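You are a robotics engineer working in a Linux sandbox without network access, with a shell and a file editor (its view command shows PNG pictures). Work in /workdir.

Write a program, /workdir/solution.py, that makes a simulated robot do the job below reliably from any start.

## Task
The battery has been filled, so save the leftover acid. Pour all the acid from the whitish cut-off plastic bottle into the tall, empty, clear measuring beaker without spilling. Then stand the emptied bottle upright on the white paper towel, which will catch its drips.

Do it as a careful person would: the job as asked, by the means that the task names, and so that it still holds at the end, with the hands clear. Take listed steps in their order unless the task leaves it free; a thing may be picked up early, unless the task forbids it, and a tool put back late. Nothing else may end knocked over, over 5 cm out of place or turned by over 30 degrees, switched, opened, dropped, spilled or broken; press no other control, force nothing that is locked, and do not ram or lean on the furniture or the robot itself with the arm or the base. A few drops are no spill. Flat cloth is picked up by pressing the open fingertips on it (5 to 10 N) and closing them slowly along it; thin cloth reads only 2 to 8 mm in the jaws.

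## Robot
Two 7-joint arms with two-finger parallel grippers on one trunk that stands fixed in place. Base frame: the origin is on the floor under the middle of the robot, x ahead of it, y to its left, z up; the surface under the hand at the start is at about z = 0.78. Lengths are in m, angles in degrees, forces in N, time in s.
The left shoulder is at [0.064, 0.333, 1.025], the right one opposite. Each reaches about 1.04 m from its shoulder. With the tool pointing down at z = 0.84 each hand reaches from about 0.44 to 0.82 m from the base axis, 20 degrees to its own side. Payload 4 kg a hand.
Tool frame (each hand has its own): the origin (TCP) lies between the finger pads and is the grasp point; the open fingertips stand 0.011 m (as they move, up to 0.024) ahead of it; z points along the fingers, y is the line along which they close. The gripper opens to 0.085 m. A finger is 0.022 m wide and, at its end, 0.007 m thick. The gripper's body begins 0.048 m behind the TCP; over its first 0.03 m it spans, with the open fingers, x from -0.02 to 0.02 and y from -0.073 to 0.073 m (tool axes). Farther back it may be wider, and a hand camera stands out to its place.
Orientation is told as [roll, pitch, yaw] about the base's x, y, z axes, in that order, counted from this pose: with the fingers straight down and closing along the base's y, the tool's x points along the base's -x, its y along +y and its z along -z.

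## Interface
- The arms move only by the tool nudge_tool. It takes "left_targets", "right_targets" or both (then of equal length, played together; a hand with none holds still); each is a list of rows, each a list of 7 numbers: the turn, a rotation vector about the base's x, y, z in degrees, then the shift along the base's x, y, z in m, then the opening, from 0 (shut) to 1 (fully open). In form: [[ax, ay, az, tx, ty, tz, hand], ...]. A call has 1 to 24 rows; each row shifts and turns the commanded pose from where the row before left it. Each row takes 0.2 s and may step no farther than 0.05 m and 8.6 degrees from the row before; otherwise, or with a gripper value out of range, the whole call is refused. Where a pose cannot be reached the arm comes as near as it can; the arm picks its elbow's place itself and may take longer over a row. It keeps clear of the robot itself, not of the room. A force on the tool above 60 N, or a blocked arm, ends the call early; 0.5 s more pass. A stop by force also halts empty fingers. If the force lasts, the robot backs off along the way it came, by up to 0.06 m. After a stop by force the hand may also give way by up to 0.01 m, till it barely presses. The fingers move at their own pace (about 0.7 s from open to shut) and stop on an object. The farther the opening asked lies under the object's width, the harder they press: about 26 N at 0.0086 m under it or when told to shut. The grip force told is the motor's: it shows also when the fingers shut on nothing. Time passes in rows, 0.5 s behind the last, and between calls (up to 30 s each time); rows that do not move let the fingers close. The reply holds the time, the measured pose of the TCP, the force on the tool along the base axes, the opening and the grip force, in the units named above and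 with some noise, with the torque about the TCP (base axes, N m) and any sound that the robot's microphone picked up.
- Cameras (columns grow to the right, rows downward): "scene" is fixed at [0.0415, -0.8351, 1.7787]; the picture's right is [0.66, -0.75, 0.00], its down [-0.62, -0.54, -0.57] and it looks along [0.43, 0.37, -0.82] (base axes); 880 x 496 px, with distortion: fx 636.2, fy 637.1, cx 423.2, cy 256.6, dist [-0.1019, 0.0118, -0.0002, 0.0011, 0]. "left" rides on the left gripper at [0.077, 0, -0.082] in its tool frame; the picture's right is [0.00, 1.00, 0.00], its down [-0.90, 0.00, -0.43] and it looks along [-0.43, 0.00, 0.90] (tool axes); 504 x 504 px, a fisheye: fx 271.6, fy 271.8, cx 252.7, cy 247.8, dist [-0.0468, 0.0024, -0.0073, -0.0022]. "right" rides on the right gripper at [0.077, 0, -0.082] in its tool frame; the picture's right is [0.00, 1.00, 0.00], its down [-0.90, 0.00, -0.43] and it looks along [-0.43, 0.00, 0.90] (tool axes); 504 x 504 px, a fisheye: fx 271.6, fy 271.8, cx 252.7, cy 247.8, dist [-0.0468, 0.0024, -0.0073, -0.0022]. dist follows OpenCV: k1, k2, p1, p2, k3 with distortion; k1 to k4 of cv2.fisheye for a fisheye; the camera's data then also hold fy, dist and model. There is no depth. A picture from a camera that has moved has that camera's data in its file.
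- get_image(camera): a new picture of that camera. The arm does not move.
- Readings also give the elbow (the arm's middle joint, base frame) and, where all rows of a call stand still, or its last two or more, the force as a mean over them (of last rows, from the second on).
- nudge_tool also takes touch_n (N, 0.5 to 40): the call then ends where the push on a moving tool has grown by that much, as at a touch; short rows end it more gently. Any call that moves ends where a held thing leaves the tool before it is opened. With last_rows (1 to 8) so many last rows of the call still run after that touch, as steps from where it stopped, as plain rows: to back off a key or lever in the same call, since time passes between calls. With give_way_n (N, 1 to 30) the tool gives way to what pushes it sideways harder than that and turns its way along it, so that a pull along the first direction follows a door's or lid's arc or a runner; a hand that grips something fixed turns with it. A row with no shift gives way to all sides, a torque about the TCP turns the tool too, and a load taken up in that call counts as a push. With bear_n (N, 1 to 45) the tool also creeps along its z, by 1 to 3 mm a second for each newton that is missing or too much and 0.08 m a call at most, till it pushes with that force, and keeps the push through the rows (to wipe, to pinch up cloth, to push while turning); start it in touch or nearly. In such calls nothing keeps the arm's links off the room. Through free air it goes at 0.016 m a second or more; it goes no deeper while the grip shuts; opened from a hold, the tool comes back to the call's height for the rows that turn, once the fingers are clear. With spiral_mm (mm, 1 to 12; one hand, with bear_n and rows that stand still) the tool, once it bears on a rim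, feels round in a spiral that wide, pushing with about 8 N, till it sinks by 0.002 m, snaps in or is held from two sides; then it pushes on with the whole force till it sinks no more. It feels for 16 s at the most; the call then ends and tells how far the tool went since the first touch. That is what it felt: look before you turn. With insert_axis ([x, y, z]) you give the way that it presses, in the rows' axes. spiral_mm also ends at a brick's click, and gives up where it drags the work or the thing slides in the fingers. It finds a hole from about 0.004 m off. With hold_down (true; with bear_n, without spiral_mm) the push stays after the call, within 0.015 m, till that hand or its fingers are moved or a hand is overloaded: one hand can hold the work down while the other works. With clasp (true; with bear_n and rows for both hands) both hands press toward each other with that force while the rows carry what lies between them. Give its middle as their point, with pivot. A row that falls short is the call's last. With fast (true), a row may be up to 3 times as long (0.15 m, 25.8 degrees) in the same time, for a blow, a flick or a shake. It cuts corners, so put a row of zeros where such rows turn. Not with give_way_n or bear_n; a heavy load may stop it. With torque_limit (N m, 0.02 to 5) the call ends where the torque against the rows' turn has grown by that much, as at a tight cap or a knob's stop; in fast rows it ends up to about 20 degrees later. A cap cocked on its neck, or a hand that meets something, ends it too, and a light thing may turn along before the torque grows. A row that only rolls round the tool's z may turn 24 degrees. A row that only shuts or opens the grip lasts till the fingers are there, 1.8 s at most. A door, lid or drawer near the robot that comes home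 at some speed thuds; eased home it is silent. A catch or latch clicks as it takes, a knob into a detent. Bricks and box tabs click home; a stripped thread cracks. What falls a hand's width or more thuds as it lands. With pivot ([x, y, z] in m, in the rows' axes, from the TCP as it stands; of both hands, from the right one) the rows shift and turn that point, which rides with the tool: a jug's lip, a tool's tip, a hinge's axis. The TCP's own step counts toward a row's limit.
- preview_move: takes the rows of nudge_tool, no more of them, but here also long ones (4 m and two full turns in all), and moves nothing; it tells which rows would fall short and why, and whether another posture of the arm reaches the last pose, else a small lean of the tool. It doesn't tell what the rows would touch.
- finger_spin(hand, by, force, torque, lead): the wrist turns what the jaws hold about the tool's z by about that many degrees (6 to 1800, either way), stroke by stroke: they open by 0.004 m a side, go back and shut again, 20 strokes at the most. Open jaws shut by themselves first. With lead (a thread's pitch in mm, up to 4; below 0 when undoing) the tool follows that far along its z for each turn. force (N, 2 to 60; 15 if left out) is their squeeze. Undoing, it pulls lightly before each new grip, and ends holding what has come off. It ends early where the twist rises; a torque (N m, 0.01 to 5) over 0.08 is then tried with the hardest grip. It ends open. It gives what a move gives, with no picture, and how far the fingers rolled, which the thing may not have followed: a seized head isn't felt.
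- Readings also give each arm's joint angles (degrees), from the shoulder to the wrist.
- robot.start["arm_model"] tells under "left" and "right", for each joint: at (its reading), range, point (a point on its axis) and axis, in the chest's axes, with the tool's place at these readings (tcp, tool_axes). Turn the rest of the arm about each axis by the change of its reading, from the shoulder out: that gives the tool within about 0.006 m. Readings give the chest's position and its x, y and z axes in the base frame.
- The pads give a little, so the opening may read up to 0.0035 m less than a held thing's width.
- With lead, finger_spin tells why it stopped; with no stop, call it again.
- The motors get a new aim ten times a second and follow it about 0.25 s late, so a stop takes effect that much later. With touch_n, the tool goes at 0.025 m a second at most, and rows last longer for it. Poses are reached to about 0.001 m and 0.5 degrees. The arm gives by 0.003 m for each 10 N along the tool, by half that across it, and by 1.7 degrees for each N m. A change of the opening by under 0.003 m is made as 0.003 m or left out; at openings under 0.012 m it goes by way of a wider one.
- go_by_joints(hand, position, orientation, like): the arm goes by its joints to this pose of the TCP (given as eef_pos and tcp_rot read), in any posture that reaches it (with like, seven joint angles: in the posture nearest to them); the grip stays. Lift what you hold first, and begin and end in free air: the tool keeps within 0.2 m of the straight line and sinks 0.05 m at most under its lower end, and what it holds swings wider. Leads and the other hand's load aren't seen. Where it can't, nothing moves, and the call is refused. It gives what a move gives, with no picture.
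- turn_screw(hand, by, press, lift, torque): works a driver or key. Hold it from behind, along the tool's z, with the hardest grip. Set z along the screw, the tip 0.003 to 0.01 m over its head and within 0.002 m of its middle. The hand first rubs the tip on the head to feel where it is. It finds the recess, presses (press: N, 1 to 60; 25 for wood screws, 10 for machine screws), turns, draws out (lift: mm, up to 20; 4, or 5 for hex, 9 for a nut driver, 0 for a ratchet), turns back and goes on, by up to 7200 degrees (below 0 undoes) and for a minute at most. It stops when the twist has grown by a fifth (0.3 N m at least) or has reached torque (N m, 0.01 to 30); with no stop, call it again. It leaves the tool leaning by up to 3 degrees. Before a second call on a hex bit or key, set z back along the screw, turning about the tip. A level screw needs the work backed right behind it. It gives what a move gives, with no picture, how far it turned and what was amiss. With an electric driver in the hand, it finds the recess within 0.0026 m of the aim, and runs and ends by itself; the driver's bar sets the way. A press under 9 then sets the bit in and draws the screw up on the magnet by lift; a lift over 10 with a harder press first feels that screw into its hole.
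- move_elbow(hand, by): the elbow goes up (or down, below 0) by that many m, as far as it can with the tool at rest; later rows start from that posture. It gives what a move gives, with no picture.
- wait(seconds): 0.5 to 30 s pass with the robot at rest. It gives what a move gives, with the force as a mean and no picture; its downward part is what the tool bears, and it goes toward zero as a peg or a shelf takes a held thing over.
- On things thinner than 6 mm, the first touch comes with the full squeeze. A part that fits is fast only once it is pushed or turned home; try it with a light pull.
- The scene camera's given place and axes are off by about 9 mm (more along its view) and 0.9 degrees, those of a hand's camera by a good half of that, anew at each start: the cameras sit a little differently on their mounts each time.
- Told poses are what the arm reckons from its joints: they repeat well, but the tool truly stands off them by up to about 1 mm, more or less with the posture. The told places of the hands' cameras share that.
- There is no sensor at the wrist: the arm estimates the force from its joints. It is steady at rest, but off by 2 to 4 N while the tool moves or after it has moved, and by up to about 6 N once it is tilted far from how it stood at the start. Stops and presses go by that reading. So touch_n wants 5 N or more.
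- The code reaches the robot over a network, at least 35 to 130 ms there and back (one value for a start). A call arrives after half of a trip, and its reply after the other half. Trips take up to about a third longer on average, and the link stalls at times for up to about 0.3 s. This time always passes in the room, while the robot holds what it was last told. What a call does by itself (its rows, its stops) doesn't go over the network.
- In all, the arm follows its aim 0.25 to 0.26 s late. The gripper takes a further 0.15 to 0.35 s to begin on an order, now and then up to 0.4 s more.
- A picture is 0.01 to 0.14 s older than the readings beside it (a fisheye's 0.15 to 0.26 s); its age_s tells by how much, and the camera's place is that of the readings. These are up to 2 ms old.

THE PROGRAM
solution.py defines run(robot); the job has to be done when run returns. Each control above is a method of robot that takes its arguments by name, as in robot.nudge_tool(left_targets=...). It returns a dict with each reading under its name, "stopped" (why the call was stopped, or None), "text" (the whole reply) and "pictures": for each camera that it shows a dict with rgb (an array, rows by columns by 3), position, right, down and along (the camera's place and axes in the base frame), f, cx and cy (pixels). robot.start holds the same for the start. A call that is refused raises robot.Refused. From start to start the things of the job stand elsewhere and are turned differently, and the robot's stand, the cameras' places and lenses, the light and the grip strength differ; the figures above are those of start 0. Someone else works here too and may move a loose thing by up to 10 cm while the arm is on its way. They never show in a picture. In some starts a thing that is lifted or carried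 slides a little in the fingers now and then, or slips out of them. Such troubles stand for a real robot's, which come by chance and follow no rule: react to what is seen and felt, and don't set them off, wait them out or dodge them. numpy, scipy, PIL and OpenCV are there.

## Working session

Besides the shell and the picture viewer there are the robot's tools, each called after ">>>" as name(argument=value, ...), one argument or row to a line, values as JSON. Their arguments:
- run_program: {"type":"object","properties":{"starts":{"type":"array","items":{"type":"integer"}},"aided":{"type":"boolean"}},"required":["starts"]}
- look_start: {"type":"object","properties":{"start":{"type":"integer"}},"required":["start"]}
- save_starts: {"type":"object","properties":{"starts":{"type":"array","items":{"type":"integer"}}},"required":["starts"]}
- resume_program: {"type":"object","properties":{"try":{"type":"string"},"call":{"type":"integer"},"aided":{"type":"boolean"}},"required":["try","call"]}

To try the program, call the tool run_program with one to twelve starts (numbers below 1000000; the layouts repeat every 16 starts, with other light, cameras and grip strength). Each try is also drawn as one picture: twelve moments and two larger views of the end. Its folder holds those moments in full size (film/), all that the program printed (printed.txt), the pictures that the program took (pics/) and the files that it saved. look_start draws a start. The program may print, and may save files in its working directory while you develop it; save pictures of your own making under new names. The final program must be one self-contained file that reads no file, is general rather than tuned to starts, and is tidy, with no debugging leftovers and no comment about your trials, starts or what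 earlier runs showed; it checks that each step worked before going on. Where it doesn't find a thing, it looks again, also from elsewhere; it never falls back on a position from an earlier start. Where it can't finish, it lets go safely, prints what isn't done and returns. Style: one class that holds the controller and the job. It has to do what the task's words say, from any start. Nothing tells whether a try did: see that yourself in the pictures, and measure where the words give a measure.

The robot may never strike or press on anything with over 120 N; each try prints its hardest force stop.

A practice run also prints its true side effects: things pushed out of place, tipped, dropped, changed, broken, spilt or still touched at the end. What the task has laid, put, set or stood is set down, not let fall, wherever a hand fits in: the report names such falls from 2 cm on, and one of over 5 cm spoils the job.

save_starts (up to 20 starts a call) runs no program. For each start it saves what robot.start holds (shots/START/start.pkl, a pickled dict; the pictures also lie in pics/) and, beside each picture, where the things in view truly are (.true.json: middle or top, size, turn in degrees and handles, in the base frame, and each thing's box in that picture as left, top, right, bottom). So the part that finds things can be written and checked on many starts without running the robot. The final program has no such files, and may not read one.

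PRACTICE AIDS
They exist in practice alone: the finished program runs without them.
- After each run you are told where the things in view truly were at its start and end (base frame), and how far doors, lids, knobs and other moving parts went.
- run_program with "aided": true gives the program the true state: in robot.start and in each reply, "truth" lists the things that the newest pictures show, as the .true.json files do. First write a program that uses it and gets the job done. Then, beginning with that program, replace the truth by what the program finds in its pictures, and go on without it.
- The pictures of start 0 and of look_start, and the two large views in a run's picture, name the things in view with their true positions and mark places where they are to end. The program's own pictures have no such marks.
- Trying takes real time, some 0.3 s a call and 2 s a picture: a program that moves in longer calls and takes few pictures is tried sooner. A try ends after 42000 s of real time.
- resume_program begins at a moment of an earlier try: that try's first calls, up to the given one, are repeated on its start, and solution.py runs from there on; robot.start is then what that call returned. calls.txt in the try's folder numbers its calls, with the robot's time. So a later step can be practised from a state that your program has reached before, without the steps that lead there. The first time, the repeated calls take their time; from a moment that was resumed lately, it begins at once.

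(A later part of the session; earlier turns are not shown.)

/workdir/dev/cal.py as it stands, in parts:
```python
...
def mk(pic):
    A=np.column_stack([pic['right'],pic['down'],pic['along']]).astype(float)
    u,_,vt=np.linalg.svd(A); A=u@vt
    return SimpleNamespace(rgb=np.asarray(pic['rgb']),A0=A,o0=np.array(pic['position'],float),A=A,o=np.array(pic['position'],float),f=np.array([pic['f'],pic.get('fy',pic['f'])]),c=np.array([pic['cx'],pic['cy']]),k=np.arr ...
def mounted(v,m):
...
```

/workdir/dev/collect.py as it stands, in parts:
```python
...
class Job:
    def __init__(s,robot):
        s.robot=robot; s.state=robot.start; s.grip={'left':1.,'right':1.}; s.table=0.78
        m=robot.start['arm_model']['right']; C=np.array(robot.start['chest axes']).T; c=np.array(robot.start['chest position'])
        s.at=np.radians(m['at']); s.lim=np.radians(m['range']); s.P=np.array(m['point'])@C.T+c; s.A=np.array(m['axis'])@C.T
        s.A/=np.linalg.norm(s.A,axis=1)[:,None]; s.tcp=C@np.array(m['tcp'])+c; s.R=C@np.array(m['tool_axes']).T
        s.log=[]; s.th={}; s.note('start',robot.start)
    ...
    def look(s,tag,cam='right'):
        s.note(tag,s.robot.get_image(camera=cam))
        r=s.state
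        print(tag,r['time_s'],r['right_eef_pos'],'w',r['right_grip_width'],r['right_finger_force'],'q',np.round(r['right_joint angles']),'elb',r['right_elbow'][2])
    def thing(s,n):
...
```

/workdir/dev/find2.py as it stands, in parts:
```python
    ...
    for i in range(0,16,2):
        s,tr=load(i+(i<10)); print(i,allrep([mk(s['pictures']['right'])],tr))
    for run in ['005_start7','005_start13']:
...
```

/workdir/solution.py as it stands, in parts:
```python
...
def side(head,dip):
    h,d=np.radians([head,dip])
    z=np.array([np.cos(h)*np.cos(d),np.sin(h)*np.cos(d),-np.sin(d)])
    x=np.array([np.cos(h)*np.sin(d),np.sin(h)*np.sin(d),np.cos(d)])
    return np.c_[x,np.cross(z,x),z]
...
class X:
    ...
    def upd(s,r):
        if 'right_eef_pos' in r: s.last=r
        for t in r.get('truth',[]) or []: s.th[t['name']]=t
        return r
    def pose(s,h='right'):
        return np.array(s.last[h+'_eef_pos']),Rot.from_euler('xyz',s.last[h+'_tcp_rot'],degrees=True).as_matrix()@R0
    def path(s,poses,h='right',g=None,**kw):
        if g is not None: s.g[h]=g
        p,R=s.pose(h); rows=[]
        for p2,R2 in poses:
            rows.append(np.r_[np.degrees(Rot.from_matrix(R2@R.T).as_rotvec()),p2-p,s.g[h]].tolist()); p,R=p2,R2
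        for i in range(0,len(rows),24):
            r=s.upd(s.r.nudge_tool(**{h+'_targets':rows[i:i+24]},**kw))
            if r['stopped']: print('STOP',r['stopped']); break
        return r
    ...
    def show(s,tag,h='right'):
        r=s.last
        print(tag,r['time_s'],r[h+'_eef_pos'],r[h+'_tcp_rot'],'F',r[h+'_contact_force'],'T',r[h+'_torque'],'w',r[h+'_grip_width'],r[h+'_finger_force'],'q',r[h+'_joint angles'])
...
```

```bash
cd /workdir/dev; cat > main.py <<'EOF'
"""Pour the leftover acid into the tall beaker, then stand the emptied bottle on the paper towel.

The right arm does the job and its hand camera does all the looking. A pose is a pair (position, rotation
matrix) in the base frame. A thing's own frame stands in the middle of its foot with z up; the bottle's x
runs along its long side, toward the end that it is poured over. Angles are in degrees.
"""
import itertools
from types import SimpleNamespace

import cv2
import numpy as np
from scipy.optimize import least_squares
from scipy.spatial.transform import Rotation

UP = np.array([0.0, 0.0, 1.0])
FINGERS_DOWN = np.diag([-1.0, 1.0, -1.0])
FULLY_OPEN = 0.085
WRIST = 0.31

# Outlines are (half length, half width, squareness). "still" is the edge score that confirms a thing
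# where it is expected, "found" the score that it needs anywhere else.
THINGS = {
    "bottle": SimpleNamespace(top=(0.0487, 0.0357, 3), foot=(0.0475, 0.035, 3), height=0.124, turn_step=6,
                              still=0.42, found=0.52),
    "towel": SimpleNamespace(top=(0.062, 0.065, 30), foot=None, height=0.002, turn_step=4,
                             still=0.45, found=0.55),
    "beaker": SimpleNamespace(top=(0.0435, 0.0435, 2), foot=(0.0405, 0.0405, 2), height=0.12, turn_step=180,
                              still=0.24, found=0.33),
}
LIP = np.array([0.049, 0.0, 0.125])
BEAKER_RADIUS = 0.044
HELD_WIDTH = (0.0655, 0.073)
CARRY_HEIGHT = 0.015
FIRST_TILT, LAST_TILT = 34, 108

# Places of the tool over the bench (x, y, height, heading, dip); the first three are always used.
VIEWPOINTS = [(0.40, -0.36, 0.34, -135, 90), (0.42, -0.55, 0.32, -80, 80), (0.38, -0.30, 0.28, -95, 52),
              (0.42, -0.66, 0.28, -90, 65), (0.52, -0.42, 0.28, -90, 65), (0.40, -0.15, 0.28, -80, 65)]
HOME_POSTURE = [0, 8, 0, 85, 0, 87, -135]

# Balls (x, y, z, radius) in the tool frame that enclose the open fingers, the hand, its camera and the wrist.
HAND_BALLS = np.array([[0, y, z, r] for side in (-1, 1)
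                       for y, z, r in ((0.046 * side, 0, 0.013), (0.052 * side, -0.03, 0.015),
                                       (0.05 * side, -0.065, 0.027))]
                      + [[0.077, 0, -0.09, 0.03]] + [[0, 0, -z, 0.055] for z in (0.11, 0.17, 0.24, WRIST)])


class Trouble(Exception):
    """A step has not worked."""


def turn(vector):
    return Rotation.from_rotvec(vector).as_matrix()


def turn_between(first, second):
    return Rotation.from_matrix(second @ first.T).as_rotvec()


def leaning(heading, tilt=0):
    """Axes of a thing that faces the heading and is tipped forward by the tilt."""
    return Rotation.from_euler("yz", [tilt, heading], degrees=True).as_matrix()


def level(heading):
    return leaning(heading)[:, 0]


def aimed(heading, dip):
    """Axes of the tool pointing along the heading and down by the dip, jaws level and camera on top."""
    return leaning(heading, dip) @ np.array([[0.0, 0, 1], [0, -1, 0], [1, 0, 0]])


def heading_of(axes):
    """Heading of a thing's long side, told toward the robot's right."""
    return np.degrees(np.arctan2(axes[1, 0], axes[0, 0])) % 180 - 180


def compose(outer, inner):
    return outer[0] + outer[1] @ inner[0], outer[1] @ inner[1]


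def invert(pose):
    return -pose[1].T @ pose[0], pose[1].T


def between(first, second, share):
    return first[0] + share * (second[0] - first[0]), turn(share * turn_between(first[1], second[1])) @ first[1]


def apart(first, second):
    """Distance and angle between two poses."""
    return np.linalg.norm(second[0] - first[0]), np.degrees(np.linalg.norm(turn_between(first[1], second[1])))


def outline(shape, count, height=0.0):
    half_length, half_width, squareness = shape
    angle = (np.arange(count) + 0.5) * 2 * np.pi / count
    cos, sin = np.cos(angle), np.sin(angle)
    radius = (np.abs(cos / half_length) ** squareness + np.abs(sin / half_width) ** squareness) ** (-1 / squareness)
    return np.column_stack([radius * cos, radius * sin, np.full(count, height)])


def tangents(loop):
    return np.roll(loop, -1, 0) - np.roll(loop, 1, 0)


def visible_edges(name, eye):
    """Points on the edges that a thing shows to an eye in its own frame, and the edges' directions there."""
    thing = THINGS[name]
    top = outline(thing.top, 64, thing.height)
    points, directions = [top], [tangents(top)]
    if thing.foot:
        foot = outline(thing.foot, 64, 0.003)
        facing = (np.cross(tangents(foot), top - foot) * (eye - foot)).sum(1) > 0
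        shown = (facing | (name == "beaker")) & (np.arange(64) % 2 == 0)
        points.append(foot[shown])
        directions.append(tangents(foot)[shown])
        for i in np.flatnonzero(facing != np.roll(facing, 1)):
            low, high = (foot[i] + foot[i - 1]) / 2, (top[i] + top[i - 1]) / 2
            count = 1 + int(13 * np.linalg.norm((eye - high)[:2]) / np.linalg.norm(eye - high))
            points.append(low + np.outer((np.arange(count) + 0.5) / count, high - low))
            directions.append(np.tile(high - low, (count, 1)))
    directions = np.vstack(directions)
    return np.vstack(points), directions / np.linalg.norm(directions, axis=1)[:, None]


def project(view, points):
    local = (points - view.origin) @ view.axes
    radius = np.hypot(local[..., 0], local[..., 1]) + 1e-12
    angle = np.minimum(np.arctan2(radius, local[..., 2]), 1.25)
    scale = angle * np.polyval(np.r_[view.dist[::-1], 1], angle ** 2) / radius
    return local[..., :2] * scale[..., None] * view.focal + view.centre


def sample(picture, pixels):
    return cv2.remap(picture, pixels.astype(np.float32), None, cv2.INTER_LINEAR)


def edge_field(gray, seen, blur=1.0):
    """Direction of the edges as a doubled angle: size about 1 on any clear edge, however faint, 0 elsewhere."""
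    gray = cv2.GaussianBlur(gray, (0, 0), 0.7)
    gx, gy = cv2.Sobel(gray, -1, 1, 0), cv2.Sobel(gray, -1, 0, 1)
    tensor = cv2.GaussianBlur(np.dstack([gx * gx + gy * gy, gy * gy - gx * gx, -2 * gx * gy]), (0, 0), blur)
    energy = tensor[..., 0]
    grain = 2 * np.percentile(energy[seen > 0.5], 25) + 0.006 if seen.max() > 0.5 else 1.0
    weight = seen / (0.65 * energy + 0.35 * cv2.dilate(energy, np.ones((5, 5))) + grain)
    return (tensor[..., 1:] * weight[..., None]).astype(np.float32)


def edge_support(view, points, directions):
    """For each row of points: the summed agreement with the picture's edges, and how many are in sight."""
    pixels = project(view, points)
    step = project(view, points + 0.002 * directions) - pixels
    angle = 2 * np.arctan2(step[..., 1], step[..., 0])
    field = sample(view.edges, pixels)
    return (field[..., 0] * np.cos(angle) + field[..., 1] * np.sin(angle)).sum(1), sample(view.seen, pixels).sum(1)


def fit(name, views, pose, span, steps=9):
    """Best pose of a thing within the span (shifts, then turns, in its own frame), and its edge score."""
    span, middle = np.array(span, float), THINGS[name].height / 2 * UP
    for _ in range(4):
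        grid = np.stack(np.meshgrid(*[np.linspace(-s, s, steps if s else 1) for s in span]), -1).reshape(-1, 6)
        rotations = pose[1] @ turn(np.radians(grid[:, 3:]))
        positions = pose[0] + (grid[:, :3] + middle) @ pose[1].T - rotations @ middle
        support, in_sight, count = 0, 0, 0
        for view in views:
            points, directions = visible_edges(name, pose[1].T @ (view.origin - pose[0]))
            turned = rotations.transpose(0, 2, 1)
            agreed, seen = edge_support(view, positions[:, None] + points @ turned, directions @ turned)
            support, in_sight, count = support + agreed, in_sight + seen, count + len(points)
        scores = support / np.maximum(in_sight, 0.6 * count)
        best = scores.argmax()
        pose, span, steps = (positions[best], rotations[best]), span * 2.6 / (steps - 1), 7
    return pose, scores[best]


def features(view):
    """Rays (camera frame) and descriptors of the corners in a picture."""
    gray = np.clip(view.gray * 15.8, 0, 255).astype(np.uint8)
    sift = cv2.SIFT_create(contrastThreshold=0.02, enable_precise_upscale=True)
    corners, descriptors = sift.detectAndCompute(gray, view.seen.astype(np.uint8))
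    matrix = np.array([[view.focal[0], 0, view.centre[0]], [0, view.focal[1], view.centre[1]], [0, 0, 1]])
    flat = cv2.fisheye.undistortPoints(np.array([[c.pt] for c in corners]), matrix, view.dist).reshape(-1, 2)
    rays = np.column_stack([flat, np.ones(len(flat))])
    return rays / np.linalg.norm(rays, axis=1)[:, None], np.sqrt(descriptors / descriptors.sum(1, keepdims=True))


def ray_miss(first, second, first_rays, second_rays):
    """By how many pixels pairs of rays from two views miss each other."""
    baseline = second.origin - first.origin
    a, b = first_rays @ first.axes.T, second_rays @ second.axes.T
    across_a, across_b = np.cross(baseline, a), np.cross(baseline, b)
    return (across_a * b).sum(1) / np.sqrt((across_a ** 2 + across_b ** 2).sum(1)) * first.focal[0]


def shared_corners(views):
    """For each two views, the rays of the corners that both show."""
    pairs = []
    for (a, (a_rays, a_marks)), (b, (b_rays, b_marks)) in itertools.combinations([(v, features(v)) for v in views], 2):
        if np.linalg.norm(a.origin - b.origin) < 0.04:
            continue
        distance = np.sqrt(np.maximum(2 - 2 * a_marks @ b_marks.T, 0))
        partner, nearest = distance.argmin(1), np.sort(distance, axis=1)
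        mutual = distance.argmin(0)[partner] == np.arange(len(partner))
        rides_along = np.linalg.norm(a_rays - b_rays[partner], axis=1) < 0.015
        plausible = np.abs(ray_miss(a, b, a_rays, b_rays[partner])) < 10
        good = mutual & (nearest[:, 0] < 0.82 * nearest[:, 1]) & plausible & ~rides_along
        pairs.append((a, b, a_rays[good], b_rays[partner[good]]))
    return pairs


class AcidSaver:
    def __init__(self, robot):
        self.robot = robot
        self.state = robot.start
        self.opening = {"left": 1.0, "right": 1.0}
        self.mount = np.zeros(3), np.eye(3)  # the hand camera's true pose in its told frame
        self.bench = 0.78
        self.far_side = None  # x up to which the bench is taken to be clear
        self.where = {}  # the things' poses as last seen standing
        self.held = None  # the bottle's pose in the tool frame
        self.sight_error = None  # the held bottle's true pose in the frame that the pictures give for it
        self.way_back = []  # the bottle's poses that lead away from the beaker
        self.emptied = False

        model = robot.start["arm_model"]["right"]
        chest, chest_axes = np.array(robot.start["chest position"]), np.array(robot.start["chest axes"])
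        axes = np.array(model["axis"]) @ chest_axes
        self.arm = SimpleNamespace(
            at=np.radians(model["at"]), limits=np.radians(model["range"]),
            points=np.array(model["point"]) @ chest_axes + chest, axes=axes / np.linalg.norm(axes, axis=1)[:, None],
            tool=(np.array(model["tcp"]) @ chest_axes + chest, (np.array(model["tool_axes"]) @ chest_axes).T))

    # ---- Moving

    def tool(self, hand="right"):
        rotation = Rotation.from_euler("xyz", self.state[hand + "_tcp_rot"], degrees=True).as_matrix()
        return np.array(self.state[hand + "_eef_pos"]), rotation @ FINGERS_DOWN

    def rows(self, poses, hand="right"):
        poses = [self.tool(hand)] + list(poses)
        return [np.r_[np.degrees(turn_between(a[1], b[1])), b[0] - a[0], self.opening[hand]].tolist()
                for a, b in zip(poses, poses[1:])]

    def send(self, poses, hand="right", **options):
        self.state = self.robot.nudge_tool(**{hand + "_targets": self.rows(poses, hand)}, **options)
        if self.held is not None and not self.gripping():
            raise Trouble("the bottle has left the fingers")
        if self.state["stopped"] and "touch_n" not in options:
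            raise Trouble(self.state["stopped"])

    def glide(self, way, speed=0.18, rate=35, hand="right"):
        """Move through the poses with gentle starts and stops, and check that the last one is reached."""
        way = [self.tool(hand)] + list(way)
        times = np.cumsum([0] + [max(*np.divide(apart(a, b), (speed, rate)), 1e-3) for a, b in zip(way, way[1:])])
        cuts = np.linspace(0, times[-1], int(np.ceil(times[-1] / 4)) + 1)
        for begin, end in zip(cuts, cuts[1:]):
            count = int(np.ceil((end - begin) / 0.2)) + 2
            pace = np.minimum(3, np.minimum(np.arange(count) + 1, count - np.arange(count)))
            marks = np.interp(begin + (end - begin) * np.cumsum(pace) / pace.sum(), times, np.arange(len(way)))
            legs = np.minimum(marks.astype(int), len(way) - 2)
            poses = [between(way[leg], way[leg + 1], mark - leg) for leg, mark in zip(legs, marks)]
            self.send(poses + poses[-1:], hand)
        distance, angle = apart(self.tool(hand), way[-1])
        if hand == "right" and (distance > 0.005 or angle > 2):
            raise Trouble("the arm has not reached its aim")

    def lower_to_touch(self, depth):
        """Feel straight down by at most the depth; tell how far the tool went."""
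        position, rotation = self.tool()
        drops = np.linspace(0, depth, min(24, int(depth / 0.002) + 2))[1:]
        self.send([(position - drop * UP, rotation) for drop in drops], touch_n=7)
        return position[2] - self.tool()[0][2]

    def set_jaws(self, width, rows=1):
        self.opening["right"] = min(1.0, width / FULLY_OPEN)
        self.send([self.tool()] * rows)

    def gripping(self):
        return HELD_WIDTH[0] < self.state["right_grip_width"] < HELD_WIDTH[1]

    def holding_at(self, bottle):
        """The tool pose that puts the held bottle in the given pose."""
        return compose(bottle, invert(self.held))

    def carry(self, way, speed=0.07, rate=14):
        self.glide([self.holding_at(bottle) for bottle in way], speed, rate)

    def viewpoint(self, index):
        x, y, height, heading, dip = VIEWPOINTS[index]
        return np.array([x, y, self.bench + height]), aimed(heading, dip)

    def park_left_arm(self):
        position, rotation = self.tool("left")
        shoulder = np.array(self.state["chest position"]) + [0.064, 0.333, 0]
        bearing = np.arctan2(position[1] - shoulder[1], position[0] - shoulder[0])
        self.glide([(shoulder + [0.44, 0.03, 0.14], turn(-bearing * UP) @ rotation)], 0.22, 38, "left")

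    def go_home(self):
        """Go high over the bench, into the posture from which the side grasp and the pour are in reach."""
        position, rotation = self.viewpoint(0)
        orientation = Rotation.from_matrix(rotation @ FINGERS_DOWN).as_euler("xyz", degrees=True)
        try:
            self.state = self.robot.go_by_joints(hand="right", position=position.tolist(),
                                                 orientation=orientation.tolist(), like=HOME_POSTURE)
        except self.robot.Refused as refusal:
            print("Keeping the arm's posture:", refusal)
        self.glide([(position, rotation)])

    # ---- Planning

    def chain(self, joints):
        """The tool's pose and the joints' points and axes at the given joint angles (radians)."""
        link, points, axes = (np.zeros(3), np.eye(3)), [], []
        turns = turn(self.arm.axes * (joints - self.arm.at)[:, None])
        for point, axis, rotation in zip(self.arm.points, self.arm.axes, turns):
            points.append(link[0] + link[1] @ point)
            axes.append(link[1] @ axis)
            link = compose(link, (point - rotation @ point, rotation))
        return compose(link, self.arm.tool), np.array(points), np.array(axes)

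    def steps_along(self, way):
        way = [self.tool()] + list(way)
        for a, b in zip(way, way[1:]):
            count = 1 + int(max(np.divide(apart(a, b), (0.03, 7))))
            yield from (between(a, b, (i + 1) / count) for i in range(count))

    def joint_room(self, way):
        """The least distance of any joint from its end along the way; negative where it can't be followed."""
        joints, room = np.radians(self.state["right_joint angles"]), np.inf
        for position, rotation in self.steps_along(way):
            for _ in range(3):
                tool, points, axes = self.chain(joints)
                error = np.r_[position - tool[0], 0.3 * turn_between(tool[1], rotation)]
                jacobian = np.vstack([np.cross(axes, tool[0] - points).T, 0.3 * axes.T])
                joints = joints + jacobian.T @ np.linalg.solve(jacobian @ jacobian.T + 1e-4 * np.eye(6), error)
            if np.linalg.norm(error) > 0.003:
                return -np.inf
            room = min(room, (joints - self.arm.limits[:, 0]).min(), (self.arm.limits[:, 1] - joints).min())
        return np.degrees(room)

    def clearance(self, way):
        """The least gap between the beaker and the hand, with what it holds, along the way."""
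        balls = HAND_BALLS
        if self.held is not None:
            shell = np.vstack([outline(THINGS["bottle"].top, 16, z) for z in np.linspace(0, LIP[2], 5)])
            balls = np.vstack([balls, np.column_stack([shell @ self.held[1].T + self.held[0], np.zeros(len(shell))])])
        centres = np.array([position + balls[:, :3] @ rotation.T for position, rotation in self.steps_along(way)])
        offset = centres - self.where["beaker"][0]
        beside = np.maximum(np.hypot(offset[..., 0], offset[..., 1]) - BEAKER_RADIUS, 0)
        above = np.maximum(offset[..., 2] - THINGS["beaker"].height, 0)
        return (np.hypot(beside, above) - balls[:, 3]).min()

    def choose(self, plans):
        """The choice of the best plan that the arm can follow, or None.

        A plan is (choice, cost, way that must clear the beaker, way that follows it).
        """
        ranked = []
        for choice, cost, way, onward in plans:
            gap = self.clearance(way)
            if gap < 0.006:
                continue
            wrists = [position - WRIST * rotation[:, 2] for position, rotation in way + onward]
            overhang = max([0] + [wrist[0] - self.far_side for wrist in wrists if wrist[2] < self.bench + 0.25])
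            merit = min(self.joint_room(way + onward), 15) + 400 * min(gap - 0.03, 0) - 300 * overhang - cost
            ranked.append((merit, choice, way + onward))
        for merit, choice, way in sorted(ranked, key=lambda entry: -entry[0])[:12]:
            if merit > -60 and "would fall short" not in self.robot.preview_move(right_targets=self.rows(way))["text"]:
                return choice
        return None

    # ---- Seeing

    def view_of(self, picture):
        gray = np.sqrt(np.asarray(picture["rgb"], np.float32).mean(2) + 4)
        rows, columns = np.indices(gray.shape)
        seen = (np.hypot(columns - picture["cx"], rows - picture["cy"]) < 0.965 * picture["f"]).astype(np.float32)
        axes = Rotation.from_matrix(np.column_stack([picture["right"], picture["down"], picture["along"]]))
        view = SimpleNamespace(gray=gray, seen=seen, edges=edge_field(gray, seen), dist=np.array(picture["dist"]),
                               told=(np.array(picture["position"]), axes.as_matrix()),
                               focal=np.array([picture["f"], picture["fy"]]),
                               centre=np.array([picture["cx"], picture["cy"]]))
        view.origin, view.axes = compose(view.told, self.mount)
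        return view

    def look(self):
        return self.view_of(self.robot.get_image(camera="right")["pictures"]["right"])

    def calibrate(self, views):
        """Find how the camera really sits on the hand, and the bench's height, from corners seen in several views."""
        pairs = shared_corners(views)
        spread = np.array([0.004, 0.004, 0.008, 0.008, 0.008, 0.008])

        def misses(error):
            self.mount = (error * spread)[:3], turn((error * spread)[3:])
            for view in views:
                view.origin, view.axes = compose(view.told, self.mount)
            return np.concatenate([ray_miss(*pair) for pair in pairs] + [0.3 * error])

        error = np.zeros(6)
        for tolerance in (2.0, 0.7, 0.3):
            error = least_squares(misses, error, loss="cauchy", f_scale=tolerance).x
        if np.sum(np.abs(misses(error)) < 0.5) < 80:
            raise Trouble("the pictures share too few corners to set the camera right")

        heights = []
        for first, second, first_rays, second_rays in pairs:
            a, b = first_rays @ first.axes.T, second_rays @ second.axes.T
            normal = np.cross(a, b)
            parallax = (normal ** 2).sum(1)
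            reach = (np.cross(second.origin - first.origin, b) * normal).sum(1) / np.maximum(parallax, 1e-9)
            heights.extend((first.origin[2] + reach * a[:, 2])[parallax > 0.02])
        for window in (0.025, 0.008):
            flat = [z for z in heights if abs(z - self.bench) < window]
            self.bench = np.median(flat) if len(flat) > 20 else self.bench

    def likely_places(self, name, views, centre, reach):
        """Poses at which the thing's top and foot outlines fit the views, laid flat at their heights, best."""
        thing, cell = THINGS[name], 0.0015
        x, y = np.meshgrid(*[np.arange(c - r, c + r, cell) for c, r in zip(centre, reach)])
        layers = [(thing.top, thing.height)] + [(thing.foot, 0.003)] * (name == "beaker")
        headings = np.arange(0, 180, thing.turn_step)
        scores = np.zeros((len(headings),) + x.shape, np.float32)
        for shape, height in layers:
            field = 0
            for view in views:
                pixels = project(view, np.dstack([x, y, np.full_like(x, self.bench + height)]))
                field = field + edge_field(sample(view.gray, pixels), sample(view.seen, pixels))
            for score, heading in zip(scores, headings):
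                loop = outline(shape, 240) @ leaning(heading).T
                half = int(np.abs(loop).max() / cell) + 2
                angle = 2 * np.arctan2(tangents(loop)[:, 1], tangents(loop)[:, 0])
                column, row = (np.round(loop[:, :2] / cell).astype(int) + half).T
                for channel, weights in enumerate((np.cos(angle), np.sin(angle))):
                    kernel = np.zeros((2 * half + 1,) * 2, np.float32)
                    np.add.at(kernel, (row, column), weights)
                    score += cv2.filter2D(field[..., channel], -1, kernel, borderType=cv2.BORDER_CONSTANT)
        best, places = scores.max(0), []
        if name == "beaker" and self.held is None and "bottle" in self.where:
            best[np.hypot(x - self.where["bottle"][0][0], y - self.where["bottle"][0][1]) < 0.07] = -np.inf
        for _ in range(6):
            row, column = np.unravel_index(best.argmax(), best.shape)
            heading = headings[scores[:, row, column].argmax()]
            places.append((np.array([x[row, column], y[row, column], self.bench]), leaning(heading)))
            best[np.hypot(x - x[row, column], y - y[row, column]) < 0.015] = -np.inf
        return places

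    @staticmethod
    def looks_white(views, pose):
        """Whether each side of a towel in this pose is brighter within than without."""
        edge, contrasts = outline(THINGS["towel"].top, 64), []
        for view in views:
            inner, outer = (project(view, pose[0] + scale * edge @ pose[1].T)[None] for scale in (0.88, 1.12))
            seen = np.minimum(sample(view.seen, inner), sample(view.seen, outer)) > 0.99
            contrasts.extend((sample(view.gray, inner) - sample(view.gray, outer))[seen])
        return len(contrasts) > 0 and np.mean(np.array(contrasts) > 0.25) > 0.65

    def spot(self, name, views, anywhere=False):
        """Find a standing thing and note its pose. Tell how far that is from the last one, or None if unseen."""
        thing, before = THINGS[name], self.where.get(name)
        if anywhere:
            places = self.likely_places(name, views, (0.43, -0.42), (0.34, 0.58))
        else:
            places = [before] + self.likely_places(name, views, before[0][:2], (0.19, 0.19))
        best, best_score = None, 0
        for place in places:
            pose, score = fit(name, views, place, (0.008, 0.008, 0, 0, 0, 8 * (name != "beaker")))
            expected = before is not None and np.linalg.norm(pose[0] - before[0]) < 0.008
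            score -= thing.still if expected else thing.found
            if score > best_score and (name != "towel" or self.looks_white(views, pose)):
                best, best_score = pose, score
        if best is None:
            return None
        self.where[name] = best[0], leaning(heading_of(best[1]))
        return np.inf if before is None else np.linalg.norm(best[0] - before[0])

    def survey(self):
        """Look over the bench from several places until all three things are found."""
        self.go_home()
        views, missing = [], list(THINGS)
        for index in range(len(VIEWPOINTS)):
            if index:
                self.glide([self.viewpoint(index)], 0.22, 38)
            views.append(self.look())
            if index < 2:
                continue
            if self.far_side is None:
                self.calibrate([self.view_of(self.robot.start["pictures"]["right"])] + views)
            for chosen in (views[-3:], views[-1:]):
                missing = [name for name in missing if self.spot(name, chosen, anywhere=True) is None]
            if not missing or (self.emptied and missing == ["beaker"]):
                self.far_side = self.far_side or max(pose[0][0] for pose in self.where.values()) + 0.1
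                return
        raise Trouble("can't find the " + " or the ".join(missing))

    def look_in_hand(self):
        """Take a picture and follow any slide of the bottle in the fingers."""
        view = self.look()
        close_up = SimpleNamespace(**{**vars(view), "edges": edge_field(view.gray, view.seen, 4.0)})
        bottle = compose(self.tool(), self.held)
        pose, score = fit("bottle", [close_up], bottle, (0.021, 0, 0.021, 0, 18, 0), 17)
        if score < 0.4:
            raise Trouble("the bottle is not seen in the fingers")
        if self.sight_error is None:
            distance, angle = apart(pose, bottle)
            if distance > 0.012 or angle > 6:
                raise Trouble("the fingers have not taken the bottle as planned")
            self.sight_error = compose(invert(pose), bottle)
        pose = compose(pose, self.sight_error)
        distance, angle = apart(compose(pose, (LIP, np.eye(3))), compose(bottle, (LIP, np.eye(3))))
        if distance > 0.002 or angle > 2.5:
            self.held = compose(invert(self.tool()), pose)
        return view

    def past_bottle(self, view):
        """The view without the part that the held bottle covers."""
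        position, rotation = compose(self.tool(), self.held)
        shell = np.vstack([outline(THINGS["bottle"].top, 48, z) for z in (0, LIP[2])])
        hull = cv2.convexHull(project(view, position + shell @ rotation.T).astype(np.int32))
        seen = cv2.erode(cv2.fillConvexPoly(view.seen.copy(), hull, 0), np.ones((9, 9)))
        return SimpleNamespace(**{**vars(view), "seen": seen, "edges": view.edges * seen[..., None]})

    def stream_shows(self, view):
        """Whether the two banks of a stream show on the bottle's lower wall."""
        position, rotation = compose(self.tool(), self.held)
        half_length, half_width, squareness = THINGS["bottle"].top
        across = np.linspace(-0.9, 0.9, 81)
        wall = (half_length - 0.002) * (1 - np.abs(across) ** squareness) ** (1 / squareness)
        lines = np.stack(np.broadcast_arrays(wall[:, None], half_width * across[:, None], np.linspace(0.05, 0.11, 20)), -1)
        support, _ = edge_support(view, position + lines @ rotation.T, rotation[:, 2])
        return min(support[across < 0].max(), support[across > 0].max()) > 0.6 * lines.shape[1]

    def bottle_on_towel(self):
        position, rotation = compose(invert(self.where["towel"]), self.where["bottle"])
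        foot = position + outline(THINGS["bottle"].foot, 32) @ rotation.T
        return np.all(np.abs(foot[:, :2]) < THINGS["towel"].top[:2])

    # ---- Taking the bottle

    @staticmethod
    def side_way(foot, heading):
        """Three poses to look from, then the grasp across the bottle's narrow width."""
        rotation, grasp = aimed(heading, 15), foot - 0.012 * level(heading) + 0.062 * UP
        return [(foot - 0.06 * level(heading) + 0.2 * UP, aimed(heading, 50)),
                (grasp - 0.11 * rotation[:, 2], rotation), (grasp - 0.065 * level(heading), rotation),
                (grasp, rotation)]

    @staticmethod
    def top_way(foot, heading):
        """Two poses to look from, then the grasp just under the rim."""
        return [(foot + height * UP, aimed(heading, 90)) for height in (0.2, 0.15, 0.095)]

    def approach(self, way_to, heading):
        """Come up to the bottle, looking at each stop. Tell the grasp pose, or None if something has moved."""
        stop = 0
        while True:
            way = way_to(self.where["bottle"][0], heading)
            if stop == len(way) - 1:
                return way[-1]
            self.glide([way[stop]])
            view = self.look()
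            shift = self.spot("bottle", [view])
            if shift is None:
                raise Trouble("the bottle is not where it was")
            twist = (heading_of(self.where["bottle"][1]) - heading + 90) % 180 - 90
            if stop == 0:
                self.spot("beaker", [view])
            if shift > 0.008 or abs(twist) > 8 or self.clearance(way[stop:]) < 0.003:
                self.glide(way[stop::-1])
                return None
            heading += twist / 2
            stop += 1

    def grasp(self):
        """Close the fingers gently and check that they hold the bottle."""
        for width, rows in ((0.074, 1), (0.069, 1), (0.063, 3)):
            self.set_jaws(width, rows)
        if not self.gripping():
            raise Trouble("the fingers have not closed on the bottle")
        position, rotation = self.tool()
        foot, across = self.where["bottle"][0], rotation[:, 1]
        foot = foot - across * (across @ (foot - position))
        heading = np.degrees(np.arctan2(across[0], -across[1]))
        self.held, self.sight_error = compose(invert(self.tool()), (foot, leaning(heading))), None
        self.look_in_hand()
        return foot, heading

    def set_down(self, foot, heading):
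        """Lower the bottle until it stands, then open the fingers."""
        for _ in range(3):
            height = compose(self.tool(), self.held)[0][2] - foot[2]
            self.lower_to_touch(max(height, 0) + 0.008)
            if compose(self.tool(), self.held)[0][2] < foot[2] + 0.008:
                self.where["bottle"] = foot, leaning(heading)
                self.held = None
                self.set_jaws(FULLY_OPEN)
                return
        raise Trouble("something keeps the bottle from coming down")

    def turn_bottle(self):
        """Take the bottle from above and stand it so that it can be taken from the side."""
        foot, heading = self.where["bottle"][0], heading_of(self.where["bottle"][1])
        to_towel = self.where["towel"][0] - foot
        plans = []
        for shift, first, last in itertools.product((0, 0.04, 0.08), (heading, heading - 180, heading + 180),
                                                    range(-115, -55, 10)):
            if abs(first + 90) > 110 or (shift and np.linalg.norm(to_towel) - shift < 0.13):
                continue
            offset = shift * to_towel / np.linalg.norm(to_towel)
            way = self.top_way(foot, first) + self.top_way(foot + offset, last)[::-1] + self.side_way(foot + offset, last)
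            plans.append(((first, last, offset), 100 * shift + 0.1 * abs(last + 85), way, []))
        choice = self.choose(plans)
        if choice is None:
            raise Trouble("no way to take the bottle")
        first, last, offset = choice
        grasp = self.approach(self.top_way, first)
        if grasp is None:
            return
        self.glide([(grasp[0] + 0.042 * UP, grasp[1])])
        if self.lower_to_touch(0.042) < 0.034:
            raise Trouble("a finger has met the bottle's rim")
        foot, first = self.grasp()
        self.carry([(foot + 0.008 * UP, leaning(first))], 0.03)
        self.carry([(foot + offset + 0.008 * UP, leaning(last))], 0.05, 25)
        self.look_in_hand()
        self.carry([(foot + offset + 0.008 * UP, leaning(last))])
        self.set_down(foot + offset, last)
        self.glide([(foot + offset + 0.2 * UP, self.tool()[1])], 0.08)
        if self.spot("bottle", [self.look()]) is None:
            raise Trouble("the bottle is not standing where it was put")

    def pick_up(self):
        for _ in range(7):
            foot, heading = self.where["bottle"][0], heading_of(self.where["bottle"][1])
            way = self.side_way(foot, heading)
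            overhang = foot[0] - WRIST * level(heading)[0] - self.far_side
            if not (-120 < heading < -45 and overhang < 0.03 and self.choose([(True, 0, way, [])])):
                self.turn_bottle()
                continue
            grasp = self.approach(self.side_way, heading)
            if grasp is not None:
                self.glide([grasp], 0.05)
                foot, heading = self.grasp()
                self.carry([(foot + CARRY_HEIGHT * UP, leaning(heading))], 0.04)
                self.look_in_hand()
                return
        raise Trouble("the bottle could not be taken")

    # ---- Pouring

    def at_beaker(self, heading, tilt, short=0.0, above=None):
        """The tilted bottle with its lip short of the beaker's middle and above its rim.

        Left to itself, the lip is as low as lets the bottle's wall pass over the rim.
        """
        if above is None:
            above = max(0, (BEAKER_RADIUS - short) / np.tan(np.radians(tilt))) + 0.01
        rotation = leaning(heading, tilt)
        lip = self.where["beaker"][0] - short * level(heading) + (THINGS["beaker"].height + above) * UP
        return lip - rotation @ LIP, rotation

    def far_aim(self, heading):
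        return self.at_beaker(heading, 26, 0.125, 0.055)

    def near_aim(self, heading):
        return self.at_beaker(heading, FIRST_TILT, 0.065, 0.02)

    def go_to_beaker(self):
        """Carry the bottle to where the camera sees the beaker past it; tell the heading to pour along."""
        foot, rotation = compose(self.tool(), self.held)
        detours = ([], 0), ([(foot - 0.08 * level(heading_of(rotation)), rotation)], 5), ([(foot + 0.14 * UP, rotation)], 15)
        plans = []
        for heading, (detour, cost) in itertools.product(range(-130, -55, 8), detours):
            way = detour + [self.far_aim(heading)]
            pour = [self.near_aim(heading)] + [self.at_beaker(heading, tilt) for tilt in (FIRST_TILT, 70, LAST_TILT + 2)]
            plans.append(((heading, way), cost + 0.05 * abs(heading - heading_of(rotation)),
                          [self.holding_at(pose) for pose in way], [self.holding_at(pose) for pose in pour]))
        choice = self.choose(plans)
        if choice is None:
            raise Trouble("no way to bring the bottle to the beaker")
        self.carry(choice[1])
        return choice[0]

    def aim(self):
        """Bring the lip to the beaker in stages, checking at each that the beaker is there."""
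        for _ in range(5):
            heading = self.go_to_beaker()
            far = self.far_aim(heading)
            shift = self.spot("beaker", [self.past_bottle(self.look_in_hand())])
            if shift is not None and shift < 0.008:
                self.way_back = [far]
                self.carry([self.near_aim(heading)], 0.05, 10)
                shift = self.spot("beaker", [self.past_bottle(self.look_in_hand())])
                if shift is not None and shift < 0.008:
                    return heading
                self.leave_beaker()
            if shift is None:
                self.carry([self.at_beaker(heading, 26, 0.2, 0.03)])
                if self.spot("beaker", [self.past_bottle(self.look_in_hand())]) is None:
                    raise Trouble("the beaker is not where it was")
        raise Trouble("the beaker does not stay in its place")

    def leave_beaker(self):
        way, self.way_back = self.way_back[::-1], []
        if way:
            self.carry(way, 0.08, 18)

    def pour(self):
        heading = self.aim()
        self.way_back += [self.near_aim(heading), self.at_beaker(heading, FIRST_TILT)]
        self.carry(self.way_back[-1:], 0.05, 10)
        stages = np.linspace(FIRST_TILT, LAST_TILT, 7)
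        for begin, end in zip(stages, stages[1:]):
            self.look_in_hand()
            self.send([self.holding_at(self.at_beaker(heading, tilt)) for tilt in np.linspace(begin, end, 14)])
            self.way_back.append(self.at_beaker(heading, end))
            if apart(compose(self.tool(), self.held), self.way_back[-1])[0] > 0.008:
                raise Trouble("the arm can't follow the pour")
        for _ in range(4):
            self.state = self.robot.wait(seconds=3)
            if not self.stream_shows(self.look_in_hand()):
                break
        else:
            raise Trouble("the acid has not all run out")
        self.emptied = True
        self.leave_beaker()

    # ---- Standing the bottle on the towel

    def over_towel(self, heading):
        """Tipped so that the camera sees the towel through the bottle, then upright just over it."""
        middle = self.where["towel"][0]
        return [(middle - 0.1 * level(heading) + 0.08 * UP, leaning(heading, 42)), (middle + 0.02 * UP, leaning(heading))]

    def go_to_towel(self):
        foot, rotation = compose(self.tool(), self.held)
        plans = []
        for heading, rise in itertools.product(range(-110, -15, 10), (0, 0.15)):
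            tipped, upright = self.over_towel(heading)
            way = [(foot + rise * UP, rotation), (tipped[0] + rise * UP, tipped[1])] * (rise > 0) + [tipped]
            after = [upright, (self.where["towel"][0] - 0.09 * level(heading), upright[1])]
            plans.append(((heading, way), 50 * rise, [self.holding_at(pose) for pose in way + after], []))
        choice = self.choose(plans)
        if choice is None:
            raise Trouble("no way to bring the bottle to the towel")
        self.carry(choice[1], 0.12, 25)
        return choice[0]

    def stand_on_towel(self):
        for _ in range(4):
            heading = self.go_to_towel()
            shift = self.spot("towel", [self.look_in_hand()])
            if shift is None:
                position, rotation = self.over_towel(heading)[0]
                self.carry([(position + 0.13 * UP, rotation)], 0.12)
                shift = self.spot("towel", [self.look_in_hand()])
            if shift is None or shift < 0.015:
                break
        self.carry(self.over_towel(heading)[1:], 0.08, 25)
        self.look_in_hand()
        self.carry(self.over_towel(heading)[1:])
        self.set_down(self.where["towel"][0], heading)

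        position, rotation = self.tool()
        self.glide([(position - 0.08 * level(heading), rotation)], 0.06)
        views = [self.look()]
        self.glide([(self.where["bottle"][0] - 0.09 * level(heading) + 0.21 * UP, aimed(heading, 55))])
        views.append(self.look())
        if self.spot("bottle", views) is None or self.spot("towel", views) is None:
            raise Trouble("the bottle is not seen standing on the towel")

    # ---- The job

    def let_go(self):
        """Stand the bottle down if it is still held, and take the open hand clear."""
        if self.held is not None and self.gripping():
            self.leave_beaker()
            foot = self.where["towel" if self.emptied else "bottle"][0]
            position, rotation = compose(self.tool(), self.held)
            heading = np.degrees(np.arctan2(-rotation[0, 1], rotation[1, 1]))
            way = [(foot + CARRY_HEIGHT * UP, leaning(heading))]
            if self.clearance([self.holding_at(way[0])]) < 0.006:
                high = self.bench + 0.15
                way = [(np.r_[spot[:2], high], leaning(heading)) for spot in (position, foot)] + way
            self.carry(way)
            self.set_down(foot, heading)
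        self.held, self.way_back = None, []
        self.set_jaws(FULLY_OPEN)
        position, rotation = self.tool()
        if position[2] < self.bench + 0.22:
            position = position - 0.07 * rotation[:, 2]
            self.glide([(position, rotation)], 0.06)
            self.glide([(np.r_[position[:2], max(position[2], self.bench + 0.24)], rotation)])

    def attempt(self):
        self.survey()
        while not (self.emptied and self.bottle_on_towel()):
            was_emptied = self.emptied
            self.pick_up()
            if not self.emptied:
                self.pour()
            self.stand_on_towel()
            if was_emptied and not self.bottle_on_towel():
                raise Trouble("the bottle stands off the towel")

    def run(self):
        steps = [self.park_left_arm]
        for _ in range(6):
            try:
                for step in steps:
                    step()
                self.attempt()
                print("Done: the acid is in the beaker and the bottle stands on the towel.")
                return
            except (Trouble, self.robot.Refused) as trouble:
                print("Starting over:", trouble)
                steps = [self.let_go]
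        try:
            self.let_go()
        except (Trouble, self.robot.Refused) as trouble:
            print("The hand could not be cleared:", trouble)
        print("Not done:", "the bottle is not standing on the towel." if self.emptied else
              "the acid is not poured and the bottle is not on the towel.")


def run(robot):
    AcidSaver(robot).run()
EOF
cat > tail.py <<'EOF'


# ---- development logging (not part of the final program)
import pickle as _pk, inspect as _in, sys as _sys
_LOG=[]; _TH={}; _NAME={'bottle':'cut-off plastic bottle','beaker':'tall measuring beaker','towel':'white paper towel'}
_fits=[]; _fit0=fit
def fit(name,views,pose,span,steps=9):
    r=_fit0(name,views,pose,span,steps); _fits.append(r); return r
class Dev(AcidSaver):
    def note(s,r):
        for t in r.get('truth') or []:
            if t['name'] not in _NAME.values(): continue
            o=_TH.get(t['name'])
            if o and np.linalg.norm(np.subtract(o['centre'],t['centre']))>0.008 and not ('bottle' in t['name'] and s.held is not None): print('  MOVED',s.state['time_s'],t['name'][:9],o['centre'],t['centre'],o.get('yaw'),t.get('yaw'))
            _TH[t['name']]=t
    def look(s):
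        r=s.robot.get_image(camera='right'); s.note(r); p=r['pictures']['right']
        fr=[f.function for f in _in.stack()[1:6] if f.function not in('look_in_hand','attempt','run','_run')]
        _LOG.append(dict(tag='%s%d'%(fr[0][:8],len(_LOG)),cam='right',pic=p,truth=dict(_TH),mount=s.mount,bench=s.bench,where=dict(s.where),held=s.held,state={k:v for k,v in s.state.items() if k not in('pictures','truth')}))
        return s.view_of(p)
    def spot(s,name,views,anywhere=False):
        _fits.clear(); r=super().spot(name,views,anywhere); w=s.where.get(name); t=_TH.get(_NAME[name])
        ref=w[0] if w is not None else np.zeros(3)
        near=max([sc for p,sc in _fits if np.linalg.norm(p[0]-ref)<0.012]+[0]); far=max([sc for p,sc in _fits if np.linalg.norm(p[0]-ref)>=0.012]+[0])
        e='' if t is None or w is None else ' e%.0f'%(1e3*np.linalg.norm(w[0][:2]-t['centre'][:2]))
        print('[%d %s %.2f/%.2f %s%s]'%(len(_LOG)-1,name[:3],near,far,'LOST' if r is None else 'd%.0f'%(r*1e3) if r<9 else '',e),end=' ')
        return r
    def look_in_hand(s):
        h=s.held; _fits.clear()
        try: return super().look_in_hand()
        finally:
            if s.held is not h: d=compose(invert(h),s.held); print('<%d SLID %.2f %s %.1f>'%(len(_LOG)-1,_fits[0][1],np.round((d[0]+(d[1]-np.eye(3))@LIP/2)[[0,2]]*1e3,1),np.degrees(turn_between(np.eye(3),d[1]))[1]),end=' ')
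            elif _fits[0][1]<0.55: print('<%d %.2f>'%(len(_LOG)-1,_fits[0][1]),end=' ')
    def choose(s,plans):
        c=super().choose(plans); print('plan',c if not isinstance(c,tuple) else [round(float(x)) if np.isscalar(x) else len(x) if isinstance(x,list) else round(float(np.linalg.norm(x)),2) for x in c],end=' '); return c
    def calibrate(s,views):
        super().calibrate(views); print('cal',np.round(s.mount[0]*1e3,1),round(s.bench,4),end=' ')
    def stream_shows(s,v):
        r=super().stream_shows(v); print('stream',r,end=' '); return r
    def set_down(s,foot,heading):
        super().set_down(foot,heading); print('down z%.4f'%s.tool()[0][2],end=' ')
def run(robot):
    j=Dev(robot); j.note(robot.start)
    _LOG.append(dict(tag='start',cam='right',pic=robot.start['pictures']['right'],truth=dict(_TH),mount=j.mount,bench=j.bench,where={},held=None,state={k:v for k,v in j.state.items() if k not in('pictures','truth')}))
    try:
        j.run(); print('t',j.state['time_s'])
        if j.emptied and j.held is None:
            K=j.where['beaker'][0]; j.glide([(j.where['towel'][0]+0.3*UP,aimed(-90,65)),(K+[0.0,0.02,0.3],aimed(-95,65))]); j.look()
    finally: _pk.dump(_LOG,open('log.pkl','wb'))
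EOF
cat > mk.sh <<'EOF'
cd /workdir; if [ "$1" = final ]; then cp dev/main.py solution.py; else cat dev/main.py dev/tail.py > solution.py; fi; python3 -c "import ast;ast.parse(open('/workdir/solution.py').read())"
EOF
sh mk.sh; awk 'length>120' main.py | wc -l
```

```text
5
```

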